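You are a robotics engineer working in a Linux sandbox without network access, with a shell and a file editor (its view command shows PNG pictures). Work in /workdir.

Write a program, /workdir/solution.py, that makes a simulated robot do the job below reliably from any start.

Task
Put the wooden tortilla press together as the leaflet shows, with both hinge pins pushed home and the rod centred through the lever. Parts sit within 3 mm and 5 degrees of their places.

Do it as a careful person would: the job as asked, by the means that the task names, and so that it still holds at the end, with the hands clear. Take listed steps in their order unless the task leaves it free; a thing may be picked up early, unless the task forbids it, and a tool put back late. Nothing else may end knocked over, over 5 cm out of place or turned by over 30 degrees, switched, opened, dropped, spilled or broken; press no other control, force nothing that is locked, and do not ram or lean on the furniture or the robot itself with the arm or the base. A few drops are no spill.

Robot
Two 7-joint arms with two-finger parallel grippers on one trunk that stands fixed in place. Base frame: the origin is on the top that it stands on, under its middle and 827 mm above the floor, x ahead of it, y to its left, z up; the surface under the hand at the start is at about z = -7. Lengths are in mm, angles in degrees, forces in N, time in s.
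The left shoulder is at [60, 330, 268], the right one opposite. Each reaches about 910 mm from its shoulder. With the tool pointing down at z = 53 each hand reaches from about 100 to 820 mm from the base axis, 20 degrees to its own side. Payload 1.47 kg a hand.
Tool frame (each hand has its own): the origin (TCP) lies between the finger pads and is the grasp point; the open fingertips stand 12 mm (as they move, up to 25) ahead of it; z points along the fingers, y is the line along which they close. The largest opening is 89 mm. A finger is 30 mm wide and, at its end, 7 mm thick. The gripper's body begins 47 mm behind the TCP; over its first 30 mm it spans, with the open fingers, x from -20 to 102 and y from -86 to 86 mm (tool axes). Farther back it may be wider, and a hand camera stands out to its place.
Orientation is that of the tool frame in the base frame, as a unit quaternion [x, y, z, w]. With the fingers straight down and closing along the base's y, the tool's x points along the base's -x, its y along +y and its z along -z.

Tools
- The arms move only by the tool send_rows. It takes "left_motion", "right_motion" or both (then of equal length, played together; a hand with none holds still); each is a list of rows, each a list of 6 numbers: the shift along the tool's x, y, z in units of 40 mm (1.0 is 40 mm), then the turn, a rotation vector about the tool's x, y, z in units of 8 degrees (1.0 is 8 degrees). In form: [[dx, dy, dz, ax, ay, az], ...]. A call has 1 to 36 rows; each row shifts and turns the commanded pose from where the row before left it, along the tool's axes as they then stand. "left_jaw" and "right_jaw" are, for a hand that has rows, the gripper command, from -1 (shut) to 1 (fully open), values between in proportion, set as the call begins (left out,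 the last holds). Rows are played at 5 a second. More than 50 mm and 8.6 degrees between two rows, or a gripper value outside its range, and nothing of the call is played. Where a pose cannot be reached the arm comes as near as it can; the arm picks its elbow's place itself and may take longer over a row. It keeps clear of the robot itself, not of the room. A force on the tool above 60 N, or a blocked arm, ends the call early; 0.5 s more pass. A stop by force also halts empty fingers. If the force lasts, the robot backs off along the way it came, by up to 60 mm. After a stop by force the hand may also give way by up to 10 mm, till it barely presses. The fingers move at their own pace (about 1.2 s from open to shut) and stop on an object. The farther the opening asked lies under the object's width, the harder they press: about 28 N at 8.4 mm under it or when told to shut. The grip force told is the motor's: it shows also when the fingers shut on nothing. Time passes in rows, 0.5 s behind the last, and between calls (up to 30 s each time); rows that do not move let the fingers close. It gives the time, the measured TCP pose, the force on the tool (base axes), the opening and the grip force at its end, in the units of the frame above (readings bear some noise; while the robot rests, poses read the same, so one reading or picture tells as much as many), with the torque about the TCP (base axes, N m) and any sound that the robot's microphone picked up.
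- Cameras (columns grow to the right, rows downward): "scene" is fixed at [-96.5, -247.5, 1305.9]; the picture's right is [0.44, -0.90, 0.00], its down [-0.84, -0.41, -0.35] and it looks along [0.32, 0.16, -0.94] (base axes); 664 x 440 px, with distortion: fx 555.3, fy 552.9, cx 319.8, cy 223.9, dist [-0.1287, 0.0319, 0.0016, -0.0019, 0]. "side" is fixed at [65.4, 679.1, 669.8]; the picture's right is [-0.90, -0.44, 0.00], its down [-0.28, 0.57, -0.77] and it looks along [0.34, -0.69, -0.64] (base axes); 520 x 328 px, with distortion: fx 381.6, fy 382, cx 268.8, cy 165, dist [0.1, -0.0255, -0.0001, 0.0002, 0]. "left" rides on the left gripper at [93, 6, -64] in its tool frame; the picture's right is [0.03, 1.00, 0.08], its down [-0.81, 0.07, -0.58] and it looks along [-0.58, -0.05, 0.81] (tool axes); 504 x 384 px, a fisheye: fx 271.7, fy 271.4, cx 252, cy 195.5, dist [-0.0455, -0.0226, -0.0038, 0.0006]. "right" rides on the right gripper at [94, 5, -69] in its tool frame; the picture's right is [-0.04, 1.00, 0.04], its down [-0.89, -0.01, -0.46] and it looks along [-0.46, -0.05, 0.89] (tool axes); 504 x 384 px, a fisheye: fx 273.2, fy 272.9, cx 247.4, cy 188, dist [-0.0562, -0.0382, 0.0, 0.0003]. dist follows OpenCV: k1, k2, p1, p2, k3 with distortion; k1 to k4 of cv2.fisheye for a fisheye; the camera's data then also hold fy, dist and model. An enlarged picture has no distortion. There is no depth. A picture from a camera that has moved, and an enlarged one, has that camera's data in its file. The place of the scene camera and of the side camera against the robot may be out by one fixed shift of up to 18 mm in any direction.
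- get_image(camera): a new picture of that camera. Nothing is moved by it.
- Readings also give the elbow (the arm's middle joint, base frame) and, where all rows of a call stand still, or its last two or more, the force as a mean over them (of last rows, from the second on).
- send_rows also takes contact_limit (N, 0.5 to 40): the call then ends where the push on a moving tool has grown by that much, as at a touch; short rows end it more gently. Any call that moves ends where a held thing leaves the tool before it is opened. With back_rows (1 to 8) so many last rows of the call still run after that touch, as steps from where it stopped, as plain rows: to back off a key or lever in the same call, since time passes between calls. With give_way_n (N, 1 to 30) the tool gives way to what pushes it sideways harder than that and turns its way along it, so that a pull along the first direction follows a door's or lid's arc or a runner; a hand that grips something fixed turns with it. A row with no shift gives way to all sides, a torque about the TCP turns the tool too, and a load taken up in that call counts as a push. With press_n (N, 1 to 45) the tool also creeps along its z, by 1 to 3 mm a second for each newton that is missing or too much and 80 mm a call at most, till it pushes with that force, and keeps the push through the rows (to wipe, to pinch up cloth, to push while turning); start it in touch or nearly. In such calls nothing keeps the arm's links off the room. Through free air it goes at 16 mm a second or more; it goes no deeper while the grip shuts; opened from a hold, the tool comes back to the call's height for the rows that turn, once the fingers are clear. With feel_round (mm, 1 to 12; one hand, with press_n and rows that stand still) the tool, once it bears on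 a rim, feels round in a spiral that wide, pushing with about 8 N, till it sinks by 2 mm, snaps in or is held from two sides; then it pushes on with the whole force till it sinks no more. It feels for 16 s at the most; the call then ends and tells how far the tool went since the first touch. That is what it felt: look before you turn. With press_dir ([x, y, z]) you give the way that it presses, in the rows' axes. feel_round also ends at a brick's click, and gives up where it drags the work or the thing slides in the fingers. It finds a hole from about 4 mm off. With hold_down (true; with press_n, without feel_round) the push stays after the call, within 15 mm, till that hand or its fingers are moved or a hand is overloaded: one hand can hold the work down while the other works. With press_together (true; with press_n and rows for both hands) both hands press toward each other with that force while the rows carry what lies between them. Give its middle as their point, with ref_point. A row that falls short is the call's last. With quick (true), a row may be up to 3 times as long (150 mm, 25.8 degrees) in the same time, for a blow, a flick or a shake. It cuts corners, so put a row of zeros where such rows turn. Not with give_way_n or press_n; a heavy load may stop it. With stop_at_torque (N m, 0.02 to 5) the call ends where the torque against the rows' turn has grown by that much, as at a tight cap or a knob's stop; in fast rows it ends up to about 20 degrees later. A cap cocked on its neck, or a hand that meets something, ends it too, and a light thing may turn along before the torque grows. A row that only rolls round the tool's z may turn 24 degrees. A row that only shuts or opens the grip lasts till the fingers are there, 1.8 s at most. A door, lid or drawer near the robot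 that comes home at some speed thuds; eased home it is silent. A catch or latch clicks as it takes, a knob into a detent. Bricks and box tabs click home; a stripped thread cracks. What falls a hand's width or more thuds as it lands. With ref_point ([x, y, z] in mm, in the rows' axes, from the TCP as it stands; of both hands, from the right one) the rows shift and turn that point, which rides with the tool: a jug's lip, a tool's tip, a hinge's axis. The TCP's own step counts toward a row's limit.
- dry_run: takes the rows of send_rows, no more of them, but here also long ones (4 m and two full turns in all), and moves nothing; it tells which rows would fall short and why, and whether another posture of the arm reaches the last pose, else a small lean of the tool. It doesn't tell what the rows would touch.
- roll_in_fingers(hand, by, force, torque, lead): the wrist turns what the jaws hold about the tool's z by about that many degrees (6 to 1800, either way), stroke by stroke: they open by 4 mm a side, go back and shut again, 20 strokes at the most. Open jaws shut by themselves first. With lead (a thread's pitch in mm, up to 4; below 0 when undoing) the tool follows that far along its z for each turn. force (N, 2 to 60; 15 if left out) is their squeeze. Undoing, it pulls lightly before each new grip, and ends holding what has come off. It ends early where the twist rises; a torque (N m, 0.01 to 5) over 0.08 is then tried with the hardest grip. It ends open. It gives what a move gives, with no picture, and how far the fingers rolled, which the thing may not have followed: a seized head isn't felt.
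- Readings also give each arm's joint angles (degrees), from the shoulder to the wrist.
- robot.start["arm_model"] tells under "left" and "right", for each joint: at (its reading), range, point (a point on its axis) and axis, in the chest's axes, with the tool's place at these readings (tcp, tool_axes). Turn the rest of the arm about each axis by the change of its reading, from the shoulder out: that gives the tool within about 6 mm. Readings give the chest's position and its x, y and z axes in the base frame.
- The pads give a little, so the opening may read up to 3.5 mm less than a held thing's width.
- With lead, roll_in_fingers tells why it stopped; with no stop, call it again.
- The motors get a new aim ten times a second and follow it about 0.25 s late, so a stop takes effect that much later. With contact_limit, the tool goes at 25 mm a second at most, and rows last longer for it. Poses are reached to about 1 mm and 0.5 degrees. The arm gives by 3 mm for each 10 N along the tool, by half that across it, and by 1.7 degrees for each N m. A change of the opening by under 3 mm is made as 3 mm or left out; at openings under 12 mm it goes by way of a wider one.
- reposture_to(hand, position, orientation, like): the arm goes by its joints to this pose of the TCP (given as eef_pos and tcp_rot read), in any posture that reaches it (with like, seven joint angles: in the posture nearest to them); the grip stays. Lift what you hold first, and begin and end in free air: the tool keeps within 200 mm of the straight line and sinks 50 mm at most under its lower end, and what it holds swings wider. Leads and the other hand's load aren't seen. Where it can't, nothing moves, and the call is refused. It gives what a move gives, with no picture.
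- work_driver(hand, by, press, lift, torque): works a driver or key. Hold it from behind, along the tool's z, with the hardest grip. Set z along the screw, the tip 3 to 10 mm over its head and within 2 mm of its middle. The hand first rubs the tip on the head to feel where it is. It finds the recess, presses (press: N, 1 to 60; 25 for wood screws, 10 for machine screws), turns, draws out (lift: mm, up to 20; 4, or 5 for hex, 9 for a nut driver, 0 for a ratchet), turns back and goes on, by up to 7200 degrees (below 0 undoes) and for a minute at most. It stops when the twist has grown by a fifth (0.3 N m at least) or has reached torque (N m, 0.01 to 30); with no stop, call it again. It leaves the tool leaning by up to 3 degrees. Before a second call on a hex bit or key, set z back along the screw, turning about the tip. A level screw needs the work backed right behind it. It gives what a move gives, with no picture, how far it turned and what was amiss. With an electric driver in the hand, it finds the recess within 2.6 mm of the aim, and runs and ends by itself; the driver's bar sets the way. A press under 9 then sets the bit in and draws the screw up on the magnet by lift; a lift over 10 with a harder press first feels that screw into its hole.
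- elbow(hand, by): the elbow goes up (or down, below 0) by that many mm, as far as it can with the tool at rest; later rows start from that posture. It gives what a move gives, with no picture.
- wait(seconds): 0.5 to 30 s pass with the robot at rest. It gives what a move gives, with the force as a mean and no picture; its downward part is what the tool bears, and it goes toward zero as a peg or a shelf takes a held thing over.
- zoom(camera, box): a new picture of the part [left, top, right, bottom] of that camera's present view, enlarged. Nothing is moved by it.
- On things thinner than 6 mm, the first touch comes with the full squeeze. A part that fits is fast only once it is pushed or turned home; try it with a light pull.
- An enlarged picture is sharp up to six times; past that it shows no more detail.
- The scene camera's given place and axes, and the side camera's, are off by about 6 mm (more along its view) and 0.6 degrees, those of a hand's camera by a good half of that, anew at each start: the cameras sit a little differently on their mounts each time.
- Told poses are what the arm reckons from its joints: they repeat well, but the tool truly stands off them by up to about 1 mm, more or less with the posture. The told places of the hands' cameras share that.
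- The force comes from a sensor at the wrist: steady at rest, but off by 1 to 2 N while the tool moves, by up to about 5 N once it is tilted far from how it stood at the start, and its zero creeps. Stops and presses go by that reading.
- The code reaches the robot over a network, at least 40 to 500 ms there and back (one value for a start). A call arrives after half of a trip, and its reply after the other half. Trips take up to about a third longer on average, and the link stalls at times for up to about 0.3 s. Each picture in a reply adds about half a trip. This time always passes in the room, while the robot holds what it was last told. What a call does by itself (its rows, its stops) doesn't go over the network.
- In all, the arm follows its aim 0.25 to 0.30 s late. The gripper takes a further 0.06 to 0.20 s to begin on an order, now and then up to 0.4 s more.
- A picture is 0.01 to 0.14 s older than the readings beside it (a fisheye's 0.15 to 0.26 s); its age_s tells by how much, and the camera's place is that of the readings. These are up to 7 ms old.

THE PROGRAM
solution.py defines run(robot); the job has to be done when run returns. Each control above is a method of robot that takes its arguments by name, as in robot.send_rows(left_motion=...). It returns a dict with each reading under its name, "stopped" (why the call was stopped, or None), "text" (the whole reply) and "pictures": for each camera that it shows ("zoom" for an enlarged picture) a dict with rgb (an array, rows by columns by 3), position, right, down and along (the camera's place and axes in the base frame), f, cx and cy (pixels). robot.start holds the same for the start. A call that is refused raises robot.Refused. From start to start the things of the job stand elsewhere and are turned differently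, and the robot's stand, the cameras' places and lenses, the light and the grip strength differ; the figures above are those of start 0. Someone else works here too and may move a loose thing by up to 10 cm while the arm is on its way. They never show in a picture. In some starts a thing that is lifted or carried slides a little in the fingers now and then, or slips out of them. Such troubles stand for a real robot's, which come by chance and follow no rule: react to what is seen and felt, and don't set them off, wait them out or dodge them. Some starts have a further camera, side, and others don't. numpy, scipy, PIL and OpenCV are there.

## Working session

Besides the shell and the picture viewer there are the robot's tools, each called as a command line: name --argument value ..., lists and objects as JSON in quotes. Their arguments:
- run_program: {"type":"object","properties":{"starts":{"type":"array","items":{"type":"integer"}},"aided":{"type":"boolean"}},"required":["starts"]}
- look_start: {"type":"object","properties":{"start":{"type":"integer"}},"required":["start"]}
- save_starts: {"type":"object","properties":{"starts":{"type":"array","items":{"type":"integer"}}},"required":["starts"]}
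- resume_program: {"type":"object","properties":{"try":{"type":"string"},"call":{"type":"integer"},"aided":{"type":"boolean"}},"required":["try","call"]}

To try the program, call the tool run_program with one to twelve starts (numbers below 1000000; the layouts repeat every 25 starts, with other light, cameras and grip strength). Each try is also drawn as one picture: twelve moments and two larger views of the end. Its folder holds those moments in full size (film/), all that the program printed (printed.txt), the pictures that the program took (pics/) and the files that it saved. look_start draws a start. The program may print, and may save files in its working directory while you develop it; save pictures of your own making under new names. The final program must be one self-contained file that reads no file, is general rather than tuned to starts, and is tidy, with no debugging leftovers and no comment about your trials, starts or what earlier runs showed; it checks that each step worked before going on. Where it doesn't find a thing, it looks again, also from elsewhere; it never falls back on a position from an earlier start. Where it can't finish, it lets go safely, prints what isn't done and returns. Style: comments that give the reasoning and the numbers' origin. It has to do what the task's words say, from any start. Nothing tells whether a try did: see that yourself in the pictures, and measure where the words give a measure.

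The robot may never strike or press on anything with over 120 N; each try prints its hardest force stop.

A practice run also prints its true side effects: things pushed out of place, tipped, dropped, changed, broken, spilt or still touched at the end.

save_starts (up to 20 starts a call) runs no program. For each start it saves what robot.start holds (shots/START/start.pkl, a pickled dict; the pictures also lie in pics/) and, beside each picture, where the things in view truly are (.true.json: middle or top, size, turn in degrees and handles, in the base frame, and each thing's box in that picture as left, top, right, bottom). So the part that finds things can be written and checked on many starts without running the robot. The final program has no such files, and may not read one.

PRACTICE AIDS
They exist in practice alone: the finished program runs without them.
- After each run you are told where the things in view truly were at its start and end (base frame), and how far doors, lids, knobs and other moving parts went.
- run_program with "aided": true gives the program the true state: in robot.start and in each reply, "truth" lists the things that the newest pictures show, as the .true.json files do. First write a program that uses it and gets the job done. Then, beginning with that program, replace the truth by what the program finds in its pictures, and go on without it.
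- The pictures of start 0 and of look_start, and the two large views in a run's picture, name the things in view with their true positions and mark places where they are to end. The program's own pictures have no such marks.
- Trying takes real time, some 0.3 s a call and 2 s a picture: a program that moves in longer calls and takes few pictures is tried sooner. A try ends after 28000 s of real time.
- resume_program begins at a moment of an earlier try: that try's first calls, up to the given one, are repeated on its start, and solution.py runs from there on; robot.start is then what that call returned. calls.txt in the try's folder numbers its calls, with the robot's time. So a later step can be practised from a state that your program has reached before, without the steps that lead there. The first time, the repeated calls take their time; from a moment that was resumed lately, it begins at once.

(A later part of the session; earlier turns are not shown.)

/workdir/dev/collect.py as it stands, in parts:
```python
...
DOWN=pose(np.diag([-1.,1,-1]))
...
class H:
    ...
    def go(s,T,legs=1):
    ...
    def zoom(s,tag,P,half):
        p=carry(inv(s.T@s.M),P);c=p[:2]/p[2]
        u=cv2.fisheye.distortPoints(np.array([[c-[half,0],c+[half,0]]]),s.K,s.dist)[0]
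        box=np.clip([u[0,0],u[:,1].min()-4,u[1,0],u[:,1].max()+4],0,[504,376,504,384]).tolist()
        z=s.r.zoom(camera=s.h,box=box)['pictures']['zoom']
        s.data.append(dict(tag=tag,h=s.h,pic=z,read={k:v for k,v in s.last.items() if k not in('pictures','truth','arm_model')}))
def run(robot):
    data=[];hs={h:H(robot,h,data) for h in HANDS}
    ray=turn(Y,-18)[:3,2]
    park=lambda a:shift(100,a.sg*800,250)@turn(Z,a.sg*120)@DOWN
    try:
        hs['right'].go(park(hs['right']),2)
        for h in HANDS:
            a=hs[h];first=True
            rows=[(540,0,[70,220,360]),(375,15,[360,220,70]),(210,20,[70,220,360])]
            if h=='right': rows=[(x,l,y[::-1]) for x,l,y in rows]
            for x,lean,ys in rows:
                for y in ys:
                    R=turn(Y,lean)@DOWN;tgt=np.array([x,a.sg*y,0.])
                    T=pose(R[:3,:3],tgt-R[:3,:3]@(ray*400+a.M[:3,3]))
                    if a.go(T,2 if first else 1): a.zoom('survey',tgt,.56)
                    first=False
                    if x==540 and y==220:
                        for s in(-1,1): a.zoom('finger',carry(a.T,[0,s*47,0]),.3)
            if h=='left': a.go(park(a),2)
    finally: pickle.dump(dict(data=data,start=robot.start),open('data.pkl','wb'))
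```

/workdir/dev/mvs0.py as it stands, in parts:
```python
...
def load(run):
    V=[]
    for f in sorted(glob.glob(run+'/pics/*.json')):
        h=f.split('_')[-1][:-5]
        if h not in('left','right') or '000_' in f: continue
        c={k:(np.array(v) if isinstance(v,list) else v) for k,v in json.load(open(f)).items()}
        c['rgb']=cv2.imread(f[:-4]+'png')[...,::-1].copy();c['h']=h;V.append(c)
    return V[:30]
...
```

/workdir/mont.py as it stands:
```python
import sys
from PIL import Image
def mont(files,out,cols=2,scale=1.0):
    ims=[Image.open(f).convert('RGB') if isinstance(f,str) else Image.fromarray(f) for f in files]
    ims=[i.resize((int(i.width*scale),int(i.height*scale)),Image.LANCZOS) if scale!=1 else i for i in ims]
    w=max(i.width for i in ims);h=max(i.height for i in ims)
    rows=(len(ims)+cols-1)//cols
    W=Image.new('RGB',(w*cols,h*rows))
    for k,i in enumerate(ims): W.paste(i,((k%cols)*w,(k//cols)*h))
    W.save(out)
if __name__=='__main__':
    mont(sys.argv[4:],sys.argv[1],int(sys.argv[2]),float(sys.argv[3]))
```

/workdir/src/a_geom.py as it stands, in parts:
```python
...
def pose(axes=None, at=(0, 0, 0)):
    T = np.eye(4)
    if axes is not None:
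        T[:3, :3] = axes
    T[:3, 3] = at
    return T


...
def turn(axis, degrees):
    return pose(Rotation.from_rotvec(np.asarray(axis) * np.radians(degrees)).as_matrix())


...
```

```bash
cd /workdir; python3 - <<'E'
s=open('dev/collect.py').read()
s=s.replace("rows=[(540,0,[70,220,360]),(375,15,[360,220,70]),(210,20,[70,220,360])]","rows=[(540,-12,[75,220,360]),(375,0,[360,220,75]),(210,8,[75,220,360])]")
s=s.replace("R=turn(Y,lean)@DOWN","R=turn(Y,lean)@turn(X,-a.sg*8)@turn(Z,a.sg*90)@DOWN")
s=s.replace("turn(Z,a.sg*120)","turn(Z,a.sg*180)")
s=s.replace("if x==540 and y==220","if x==375 and y==220")
s=s.replace("""            if h=='left': a.go(park(a),2)
""","""            if round(robot.start['left_eef_pos'][2]) in(306,286,276):
                seen=set()
                for t in robot.start['truth']:
                    c=np.array(t['centre']);key=(t['name'],t['tilt']==90)
                    if 'tortilla' in t['name'] or key in seen or c[0]>500 or (c[1]>-100)!=(h=='left'): continue
                    seen.add(key)
                    for yaw in(80,170,260,340):
                        R=turn(Z,a.sg*yaw)@turn(Y,-22)@DOWN
                        T=pose(R[:3,:3],c-R[:3,:3]@(ray*330+a.M[:3,3]))
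                        if (T@a.M)[0,3]<620 and T[0,3]>130 and a.go(T): a.zoom(t,c,max(max(t['size'])*.55+10,50)/330)
            if h=='left': a.go(park(a),2)
""")
open('dev/collect.py','w').write(s)
E
cat src/a_geom.py src/c_arm.py dev/collect.py > solution.py
```

```text
(no output)
```

run_program --starts '[0,1,2,3,4,5,6,7,8,9,10,11]' --aided true

```text
start 0: the program ran to its end; ended at 174 s after 148 calls; force stops 0; side effects: none; picture: runs/010_start0/film.png
truly, at the start (base frame, mm): press base middle [342.0, 4.0, 18.0], turned -93.0 degrees; short hinge post middle [293.0, -333.0, 27.0], turned -133.0 degrees; tall lever post middle [190.0, -150.0, 49.0], turned -149.0 degrees; hinge pin middle [373.0, 351.0, 10.0], turned -23.0 degrees; short hinge post middle [511.0, -56.0, 27.0], turned 40.0 degrees; tall lever post middle [433.0, -362.0, 49.0], turned 95.0 degrees; hinge pin middle [425.0, -227.0, 10.0], turned -131.0 degrees; pressing plate middle [290.0, 215.0, 26.0], turned 83.0 degrees; press lever middle [340.0, -137.0, 14.0], turned 88.0 degrees; lever rod middle [211.0, -267.0, 17.0], turned 87.0 degrees; tortilla press board middle [352.0, 3.0, 6.0], turned -93.0 degrees; tortilla press leaflet middle [689.0, -62.0, 126.0], turned -98.0 degrees
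truly, at the end (base frame, mm): press base middle [342.0, 4.0, 18.0], turned -93.0 degrees; short hinge post middle [293.0, -333.0, 27.0], turned -133.0 degrees; tall lever post middle [190.0, -150.0, 49.0], turned -149.0 degrees; hinge pin middle [373.0, 351.0, 10.0], turned -23.0 degrees; short hinge post middle [511.0, -56.0, 27.0], turned 40.0 degrees; tall lever post middle [433.0, -362.0, 49.0], turned 95.0 degrees; hinge pin middle [425.0, -227.0, 10.0], turned -131.0 degrees; pressing plate middle [290.0, 215.0, 26.0], turned 83.0 degrees; press lever middle [340.0, -137.0, 14.0], turned 88.0 degrees; lever rod middle [211.0, -267.0, 17.0], turned 87.0 degrees

start 1: the program ran to its end; ended at 167 s after 148 calls; force stops 0; side effects: none; picture: runs/010_start1/film.png
truly, at the start (base frame, mm): press base middle [293.0, 37.0, 19.0], turned -175.0 degrees; short hinge post middle [207.0, -147.0, 28.0], turned 9.0 degrees; tall lever post middle [351.0, -326.0, 49.0], turned 87.0 degrees; hinge pin middle [484.0, 278.0, 11.0], turned -29.0 degrees; short hinge post middle [505.0, -247.0, 28.0], turned -179.0 degrees; tall lever post middle [488.0, -338.0, 49.0], turned -70.0 degrees; hinge pin middle [290.0, -186.0, 11.0], turned -120.0 degrees; pressing plate middle [279.0, 311.0, 27.0], turned 73.0 degrees; press lever middle [352.0, -123.0, 15.0], turned 94.0 degrees; lever rod middle [232.0, -250.0, 18.0], turned -88.0 degrees; tortilla press leaflet middle [673.0, 122.0, 127.0], turned -91.0 degrees; tortilla press board middle [347.0, 29.0, 6.0], turned -88.0 degrees
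truly, at the end (base frame, mm): press base middle [293.0, 37.0, 19.0], turned -175.0 degrees; short hinge post middle [207.0, -147.0, 28.0], turned 9.0 degrees; tall lever post middle [351.0, -326.0, 49.0], turned 87.0 degrees; hinge pin middle [484.0, 278.0, 11.0], turned -29.0 degrees; short hinge post middle [505.0, -247.0, 28.0], turned -179.0 degrees; tall lever post middle [488.0, -338.0, 49.0], turned -70.0 degrees; hinge pin middle [290.0, -186.0, 11.0], turned -120.0 degrees; pressing plate middle [279.0, 311.0, 27.0], turned 73.0 degrees; press lever middle [352.0, -123.0, 15.0], turned 94.0 degrees; lever rod middle [232.0, -250.0, 18.0], turned -88.0 degrees

start 2: the program ran to its end; ended at 63 s after 66 calls; force stops 0; side effects: none; picture: runs/010_start2/film.png
truly, at the start (base frame, mm): press base middle [353.0, 132.0, 19.0], turned 99.0 degrees; short hinge post middle [426.0, -49.0, 27.0], turned -31.0 degrees; tall lever post middle [358.0, -342.0, 48.0], turned -56.0 degrees; hinge pin middle [469.0, 345.0, 8.0], turned -173.0 degrees; short hinge post middle [370.0, -224.0, 27.0], turned 92.0 degrees; tall lever post middle [444.0, -249.0, 48.0], turned -39.0 degrees; hinge pin middle [287.0, -334.0, 11.0], turned -129.0 degrees; pressing plate middle [302.0, 346.0, 26.0], turned -179.0 degrees; press lever middle [298.0, -88.0, 15.0], turned -39.0 degrees; lever rod middle [236.0, -250.0, 18.0], turned -84.0 degrees; tortilla press leaflet middle [649.0, 68.0, 128.0], turned -87.0 degrees; tortilla press board middle [332.0, 26.0, 7.0], turned -84.0 degrees
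truly, at the end (base frame, mm): press base middle [353.0, 132.0, 19.0], turned 99.0 degrees; short hinge post middle [426.0, -49.0, 27.0], turned -31.0 degrees; tall lever post middle [358.0, -342.0, 48.0], turned -56.0 degrees; hinge pin middle [469.0, 345.0, 8.0], turned -173.0 degrees; short hinge post middle [370.0, -224.0, 27.0], turned 92.0 degrees; tall lever post middle [444.0, -249.0, 48.0], turned -39.0 degrees; hinge pin middle [287.0, -334.0, 11.0], turned -129.0 degrees; pressing plate middle [302.0, 346.0, 26.0], turned -179.0 degrees; press lever middle [298.0, -88.0, 15.0], turned -39.0 degrees; lever rod middle [236.0, -250.0, 18.0], turned -84.0 degrees; tortilla press board middle [332.0, 26.0, 7.0], turned -84.0 degrees

start 3: the program ran to its end; ended at 72 s after 66 calls; force stops 0; side effects: none; picture: runs/010_start3/film.png
truly, at the start (base frame, mm): press base middle [369.0, 65.0, 20.0], turned -82.0 degrees; short hinge post middle [289.0, -325.0, 28.0], turned -163.0 degrees; tall lever post middle [350.0, -277.0, 50.0], turned -170.0 degrees; hinge pin middle [434.0, 351.0, 12.0], turned -90.0 degrees; short hinge post middle [522.0, -304.0, 28.0], turned 20.0 degrees; tall lever post middle [602.0, -270.0, 12.0], turned -140.0 degrees; hinge pin middle [466.0, -229.0, 12.0], turned 138.0 degrees; pressing plate middle [235.0, 284.0, 27.0], turned 95.0 degrees; press lever middle [395.0, -95.0, 16.0], turned 105.0 degrees; lever rod middle [244.0, -250.0, 18.0], turned -84.0 degrees; tortilla press leaflet middle [691.0, -37.0, 128.0], turned -86.0 degrees; tortilla press board middle [341.0, 35.0, 7.0], turned -84.0 degrees
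truly, at the end (base frame, mm): press base middle [369.0, 65.0, 20.0], turned -82.0 degrees; short hinge post middle [289.0, -325.0, 28.0], turned -163.0 degrees; tall lever post middle [350.0, -277.0, 50.0], turned -170.0 degrees; hinge pin middle [434.0, 351.0, 12.0], turned -90.0 degrees; short hinge post middle [522.0, -304.0, 28.0], turned 20.0 degrees; tall lever post middle [602.0, -270.0, 12.0], turned -140.0 degrees; hinge pin middle [466.0, -229.0, 12.0], turned 138.0 degrees; pressing plate middle [235.0, 284.0, 27.0], turned 95.0 degrees; press lever middle [395.0, -95.0, 16.0], turned 105.0 degrees; lever rod middle [244.0, -250.0, 18.0], turned -84.0 degrees; tortilla press board middle [341.0, 35.0, 7.0], turned -84.0 degrees

start 4: the program ran to its end; ended at 72 s after 66 calls; force stops 0; side effects: none; picture: runs/010_start4/film.png
truly, at the start (base frame, mm): press base middle [364.0, 5.0, 22.0], turned -95.0 degrees; short hinge post middle [449.0, -196.0, 30.0], turned -54.0 degrees; tall lever post middle [545.0, 23.0, 42.0], turned -114.0 degrees; hinge pin middle [611.0, 249.0, 5.0], turned -63.0 degrees; short hinge post middle [293.0, -211.0, 30.0], turned -88.0 degrees; tall lever post middle [141.0, -131.0, 8.0], turned 148.0 degrees; hinge pin middle [423.0, -366.0, 12.0], turned -56.0 degrees; pressing plate middle [349.0, 267.0, 29.0], turned 68.0 degrees; press lever middle [502.0, -293.0, 18.0], turned -7.0 degrees; lever rod middle [230.0, -247.0, 21.0], turned 85.0 degrees; tortilla press board middle [374.0, 4.0, 10.0], turned -95.0 degrees; tortilla press leaflet middle [682.0, -135.0, 131.0], turned -96.0 degrees
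truly, at the end (base frame, mm): press base middle [364.0, 5.0, 22.0], turned -95.0 degrees; short hinge post middle [449.0, -196.0, 30.0], turned -54.0 degrees; tall lever post middle [545.0, 23.0, 42.0], turned -114.0 degrees; hinge pin middle [611.0, 249.0, 5.0], turned -63.0 degrees; short hinge post middle [293.0, -211.0, 30.0], turned -88.0 degrees; tall lever post middle [141.0, -131.0, 8.0], turned 148.0 degrees; hinge pin middle [423.0, -366.0, 12.0], turned -56.0 degrees; pressing plate middle [349.0, 267.0, 29.0], turned 68.0 degrees; press lever middle [502.0, -293.0, 18.0], turned -7.0 degrees; lever rod middle [230.0, -247.0, 21.0], turned 85.0 degrees; tortilla press board middle [374.0, 4.0, 10.0], turned -95.0 degrees

start 5: the program ran to its end; ended at 65 s after 66 calls; force stops 0; side effects: none; picture: runs/010_start5/film.png
truly, at the start (base frame, mm): press base middle [372.0, 31.0, 20.0], turned -90.0 degrees; short hinge post middle [492.0, -347.0, 29.0], turned -146.0 degrees; tall lever post middle [525.0, -279.0, 51.0], turned 70.0 degrees; hinge pin middle [467.0, 364.0, 12.0], turned 177.0 degrees; short hinge post middle [231.0, -158.0, 29.0], turned -171.0 degrees; tall lever post middle [212.0, -300.0, 41.0], turned -162.0 degrees; hinge pin middle [371.0, -252.0, 12.0], turned 124.0 degrees; pressing plate middle [285.0, 282.0, 28.0], turned 8.0 degrees; press lever middle [405.0, -131.0, 16.0], turned 109.0 degrees; lever rod middle [257.0, -267.0, 19.0], turned -88.0 degrees; tortilla press board middle [375.0, 12.0, 8.0], turned -88.0 degrees; tortilla press leaflet middle [719.0, 67.0, 128.0], turned -81.0 degrees
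truly, at the end (base frame, mm): press base middle [372.0, 31.0, 20.0], turned -90.0 degrees; short hinge post middle [492.0, -347.0, 29.0], turned -146.0 degrees; tall lever post middle [525.0, -279.0, 51.0], turned 70.0 degrees; hinge pin middle [467.0, 364.0, 12.0], turned 177.0 degrees; short hinge post middle [231.0, -158.0, 29.0], turned -171.0 degrees; tall lever post middle [212.0, -300.0, 41.0], turned -162.0 degrees; hinge pin middle [371.0, -252.0, 12.0], turned 124.0 degrees; pressing plate middle [285.0, 282.0, 28.0], turned 8.0 degrees; press lever middle [405.0, -131.0, 16.0], turned 109.0 degrees; lever rod middle [257.0, -267.0, 19.0], turned -88.0 degrees; tortilla press board middle [375.0, 12.0, 8.0], turned -88.0 degrees

start 6: the program ran to its end; ended at 76 s after 66 calls; force stops 0; side effects: none; picture: runs/010_start6/film.png
truly, at the start (base frame, mm): press base middle [346.0, -65.0, 14.0], turned -98.0 degrees; short hinge post middle [521.0, -417.0, 13.0], turned -138.0 degrees; tall lever post middle [193.0, -264.0, 33.0], turned 85.0 degrees; hinge pin middle [563.0, 271.0, 5.0], turned -158.0 degrees; short hinge post middle [522.0, -144.0, 22.0], turned -1.0 degrees; tall lever post middle [439.0, -267.0, 42.0], turned 80.0 degrees; hinge pin middle [416.0, -333.0, 6.0], turned 151.0 degrees; pressing plate middle [343.0, 210.0, 21.0], turned 12.0 degrees; press lever middle [379.0, -205.0, 10.0], turned 86.0 degrees; lever rod middle [241.0, -299.0, 12.0], turned 84.0 degrees; tortilla press board middle [386.0, -52.0, 2.0], turned -96.0 degrees; tortilla press leaflet middle [738.0, 3.0, 123.0], turned -106.0 degrees
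truly, at the end (base frame, mm): press base middle [346.0, -65.0, 14.0], turned -98.0 degrees; short hinge post middle [521.0, -417.0, 13.0], turned -138.0 degrees; tall lever post middle [193.0, -264.0, 33.0], turned 85.0 degrees; hinge pin middle [563.0, 271.0, 5.0], turned -158.0 degrees; short hinge post middle [522.0, -144.0, 22.0], turned -1.0 degrees; tall lever post middle [439.0, -267.0, 42.0], turned 80.0 degrees; hinge pin middle [416.0, -333.0, 6.0], turned 151.0 degrees; pressing plate middle [343.0, 210.0, 21.0], turned 12.0 degrees; press lever middle [379.0, -205.0, 10.0], turned 86.0 degrees; lever rod middle [241.0, -299.0, 12.0], turned 84.0 degrees; tortilla press board middle [386.0, -52.0, 2.0], turned -96.0 degrees

start 7: the program ran to its end; ended at 77 s after 66 calls; force stops 0; side effects: none; picture: runs/010_start7/film.png
truly, at the start (base frame, mm): press base middle [335.0, -31.0, 19.0], turned -95.0 degrees; short hinge post middle [492.0, -119.0, 28.0], turned 0.0 degrees; tall lever post middle [495.0, -45.0, 49.0], turned -171.0 degrees; hinge pin middle [441.0, 95.0, 11.0], turned 117.0 degrees; short hinge post middle [493.0, -197.0, 28.0], turned 174.0 degrees; tall lever post middle [390.0, -359.0, 49.0], turned -103.0 degrees; hinge pin middle [250.0, -250.0, 11.0], turned 106.0 degrees; pressing plate middle [290.0, 158.0, 27.0], turned -99.0 degrees; press lever middle [342.0, -182.0, 15.0], turned 78.0 degrees; lever rod middle [194.0, -298.0, 18.0], turned -95.0 degrees; tortilla press board middle [345.0, -32.0, 6.0], turned -95.0 degrees; tortilla press leaflet middle [702.0, -104.0, 126.0], turned -106.0 degrees
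truly, at the end (base frame, mm): press base middle [335.0, -31.0, 19.0], turned -95.0 degrees; short hinge post middle [492.0, -119.0, 28.0], turned 0.0 degrees; tall lever post middle [495.0, -45.0, 49.0], turned -171.0 degrees; hinge pin middle [441.0, 95.0, 11.0], turned 117.0 degrees; short hinge post middle [493.0, -197.0, 28.0], turned 174.0 degrees; tall lever post middle [390.0, -359.0, 49.0], turned -103.0 degrees; hinge pin middle [250.0, -250.0, 11.0], turned 106.0 degrees; pressing plate middle [290.0, 158.0, 27.0], turned -99.0 degrees; press lever middle [342.0, -182.0, 15.0], turned 78.0 degrees; lever rod middle [194.0, -298.0, 18.0], turned -95.0 degrees; tortilla press board middle [345.0, -32.0, 6.0], turned -95.0 degrees

start 8: the program ran to its end; ended at 63 s after 66 calls; force stops 0; side effects: none; picture: runs/010_start8/film.png
truly, at the start (base frame, mm): press base middle [398.0, 57.0, 23.0], turned 104.0 degrees; short hinge post middle [249.0, -346.0, 32.0], turned 78.0 degrees; tall lever post middle [569.0, -164.0, 9.0], turned 164.0 degrees; hinge pin middle [497.0, 226.0, 13.0], turned -151.0 degrees; short hinge post middle [406.0, -347.0, 32.0], turned -143.0 degrees; tall lever post middle [421.0, -233.0, 52.0], turned -132.0 degrees; hinge pin middle [462.0, -123.0, 16.0], turned -3.0 degrees; pressing plate middle [337.0, 249.0, 31.0], turned 87.0 degrees; press lever middle [290.0, -122.0, 19.0], turned 59.0 degrees; lever rod middle [254.0, -260.0, 22.0], turned 94.0 degrees; tortilla press board middle [357.0, 11.0, 11.0], turned -86.0 degrees; tortilla press leaflet middle [690.0, 66.0, 132.0], turned -82.0 degrees
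truly, at the end (base frame, mm): press base middle [398.0, 57.0, 23.0], turned 104.0 degrees; short hinge post middle [249.0, -346.0, 32.0], turned 78.0 degrees; tall lever post middle [569.0, -164.0, 9.0], turned 164.0 degrees; hinge pin middle [497.0, 226.0, 13.0], turned -151.0 degrees; short hinge post middle [406.0, -347.0, 32.0], turned -143.0 degrees; tall lever post middle [421.0, -233.0, 52.0], turned -132.0 degrees; hinge pin middle [462.0, -123.0, 16.0], turned -3.0 degrees; pressing plate middle [337.0, 249.0, 31.0], turned 87.0 degrees; press lever middle [290.0, -122.0, 19.0], turned 59.0 degrees; lever rod middle [254.0, -260.0, 22.0], turned 94.0 degrees; tortilla press board middle [357.0, 11.0, 11.0], turned -86.0 degrees

start 9: the program ran to its end; ended at 168 s after 143 calls; force stops 0; side effects: none; picture: runs/010_start9/film.png
truly, at the start (base frame, mm): press base middle [267.0, 33.0, 14.0], turned 7.0 degrees; short hinge post middle [598.0, -153.0, 2.0], turned -179.0 degrees; tall lever post middle [154.0, -186.0, 0.0], turned 127.0 degrees; hinge pin middle [498.0, 185.0, 6.0], turned -165.0 degrees; short hinge post middle [592.0, -20.0, 2.0], turned -79.0 degrees; tall lever post middle [453.0, -161.0, 43.0], turned 168.0 degrees; hinge pin middle [445.0, -362.0, -3.0], turned -171.0 degrees; pressing plate middle [329.0, 278.0, 22.0], turned 97.0 degrees; press lever middle [390.0, -127.0, 10.0], turned 108.0 degrees; lever rod middle [270.0, -245.0, 13.0], turned 94.0 degrees; tortilla press board middle [373.0, 29.0, 2.0], turned -86.0 degrees; tortilla press leaflet middle [718.0, -74.0, 123.0], turned -90.0 degrees
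truly, at the end (base frame, mm): press base middle [267.0, 33.0, 14.0], turned 7.0 degrees; short hinge post middle [598.0, -153.0, 2.0], turned -179.0 degrees; tall lever post middle [154.0, -186.0, 0.0], turned 127.0 degrees; hinge pin middle [498.0, 185.0, 6.0], turned -165.0 degrees; short hinge post middle [592.0, -20.0, 2.0], turned -79.0 degrees; tall lever post middle [453.0, -161.0, 43.0], turned 168.0 degrees; hinge pin middle [445.0, -362.0, -3.0], turned -171.0 degrees; pressing plate middle [329.0, 278.0, 22.0], turned 97.0 degrees; press lever middle [390.0, -127.0, 10.0], turned 108.0 degrees; lever rod middle [270.0, -245.0, 13.0], turned 94.0 degrees; tortilla press board middle [373.0, 29.0, 2.0], turned -86.0 degrees

start 10: the program ran to its end; ended at 75 s after 66 calls; force stops 0; side effects: none; picture: runs/010_start10/film.png
truly, at the start (base frame, mm): press base middle [340.0, 3.0, 23.0], turned -96.0 degrees; short hinge post middle [353.0, -299.0, 32.0], turned 140.0 degrees; tall lever post middle [201.0, -200.0, 54.0], turned -137.0 degrees; hinge pin middle [461.0, 334.0, 15.0], turned -149.0 degrees; short hinge post middle [501.0, -380.0, 32.0], turned -112.0 degrees; tall lever post middle [435.0, -338.0, 54.0], turned -35.0 degrees; hinge pin middle [509.0, -153.0, 15.0], turned -93.0 degrees; pressing plate middle [301.0, 225.0, 31.0], turned -6.0 degrees; press lever middle [352.0, -149.0, 19.0], turned 90.0 degrees; lever rod middle [233.0, -299.0, 22.0], turned 92.0 degrees; tortilla press board middle [349.0, -16.0, 11.0], turned -88.0 degrees; tortilla press leaflet middle [713.0, 22.0, 131.0], turned -85.0 degrees
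truly, at the end (base frame, mm): press base middle [340.0, 3.0, 23.0], turned -96.0 degrees; short hinge post middle [353.0, -299.0, 32.0], turned 140.0 degrees; tall lever post middle [201.0, -200.0, 54.0], turned -137.0 degrees; hinge pin middle [461.0, 334.0, 15.0], turned -149.0 degrees; short hinge post middle [501.0, -380.0, 32.0], turned -112.0 degrees; tall lever post middle [435.0, -338.0, 54.0], turned -35.0 degrees; hinge pin middle [509.0, -153.0, 15.0], turned -93.0 degrees; pressing plate middle [301.0, 225.0, 31.0], turned -6.0 degrees; press lever middle [352.0, -149.0, 19.0], turned 90.0 degrees; lever rod middle [233.0, -299.0, 22.0], turned 92.0 degrees; tortilla press board middle [349.0, -16.0, 11.0], turned -88.0 degrees

start 11: the program ran to its end; ended at 74 s after 66 calls; force stops 0; side effects: none; picture: runs/010_start11/film.png
truly, at the start (base frame, mm): press base middle [331.0, 29.0, 13.0], turned -88.0 degrees; short hinge post middle [265.0, -251.0, 22.0], turned 47.0 degrees; tall lever post middle [416.0, -315.0, 42.0], turned -117.0 degrees; hinge pin middle [468.0, 175.0, 4.0], turned -136.0 degrees; short hinge post middle [505.0, -28.0, 12.0], turned 114.0 degrees; tall lever post middle [326.0, -262.0, 42.0], turned -127.0 degrees; hinge pin middle [177.0, -331.0, -3.0], turned 62.0 degrees; pressing plate middle [230.0, 263.0, 21.0], turned 11.0 degrees; press lever middle [355.0, -101.0, 10.0], turned 99.0 degrees; lever rod middle [230.0, -245.0, 12.0], turned -86.0 degrees; tortilla press board middle [329.0, 23.0, 2.0], turned -86.0 degrees; tortilla press leaflet middle [688.0, -17.0, 123.0], turned -74.0 degrees
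truly, at the end (base frame, mm): press base middle [331.0, 29.0, 13.0], turned -88.0 degrees; short hinge post middle [265.0, -251.0, 22.0], turned 47.0 degrees; tall lever post middle [416.0, -315.0, 42.0], turned -117.0 degrees; hinge pin middle [468.0, 175.0, 4.0], turned -136.0 degrees; short hinge post middle [505.0, -28.0, 12.0], turned 114.0 degrees; tall lever post middle [326.0, -262.0, 42.0], turned -127.0 degrees; hinge pin middle [177.0, -331.0, -3.0], turned 62.0 degrees; pressing plate middle [230.0, 263.0, 21.0], turned 11.0 degrees; press lever middle [355.0, -101.0, 10.0], turned 99.0 degrees; lever rod middle [230.0, -245.0, 12.0], turned -86.0 degrees; tortilla press board middle [329.0, 23.0, 2.0], turned -86.0 degrees
```

```bash
cd /workdir; grep -c -E "refused|no ik" runs/010*/log.txt
```

```text
runs/010_start0/log.txt:2
runs/010_start1/log.txt:3
runs/010_start10/log.txt:0
runs/010_start11/log.txt:0
runs/010_start2/log.txt:0
runs/010_start3/log.txt:0
runs/010_start4/log.txt:0
runs/010_start5/log.txt:0
runs/010_start6/log.txt:0
runs/010_start7/log.txt:0
runs/010_start8/log.txt:0
runs/010_start9/log.txt:3
```

```bash
cd /workdir; grep -h -E "refused|no ik" runs/010*/log.txt | cut -c1-200; python3 - <<'E'
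import pickle
from mont import mont
ims=[]
for st,names in((0,['short hinge post','tall lever post','hinge pin','pressing plate','press lever','lever rod']),):
    d=pickle.load(open(f'runs/010_start{st}/data.pkl','rb'))['data']
    for n in names: ims+=[e['pic']['rgb'] for e in d if isinstance(e['tag'],dict) and e['tag']['name']==n][:2]
mont(ims,'v/a.png',4,0.9)
E
```

```text
no ik [192.1952227  244.63863218 253.27154396]
refused it found no way there; nothing moved [ 201.59561378 -371.65533283  251.02248529] [-55.79199591 -92.51487596   0.         167.60148901  21.54876551
no ik [181.76058684 344.92368941 249.90348073]
refused it found no way there; nothing moved [ 196.74897173 -223.757584    236.93714166] [  55.43750904  -96.75154868    0.          173.02405833  -12.58069127
no ik [ 138.74897173 -287.757584    243.93714166]
refused it found no way there; nothing moved [231.39002431 315.0169746  244.11963989] [-10.29870027 -96.6521569    0.         171.92282852  10.93135278
refused it found no way there; nothing moved [ 174.44982051 -284.7003838   224.34201628] [-21.68344185 -78.24932448   0.         166.46629134  19.10666186
no ik [ 176.35017088 -282.27828356  237.34201628]
```

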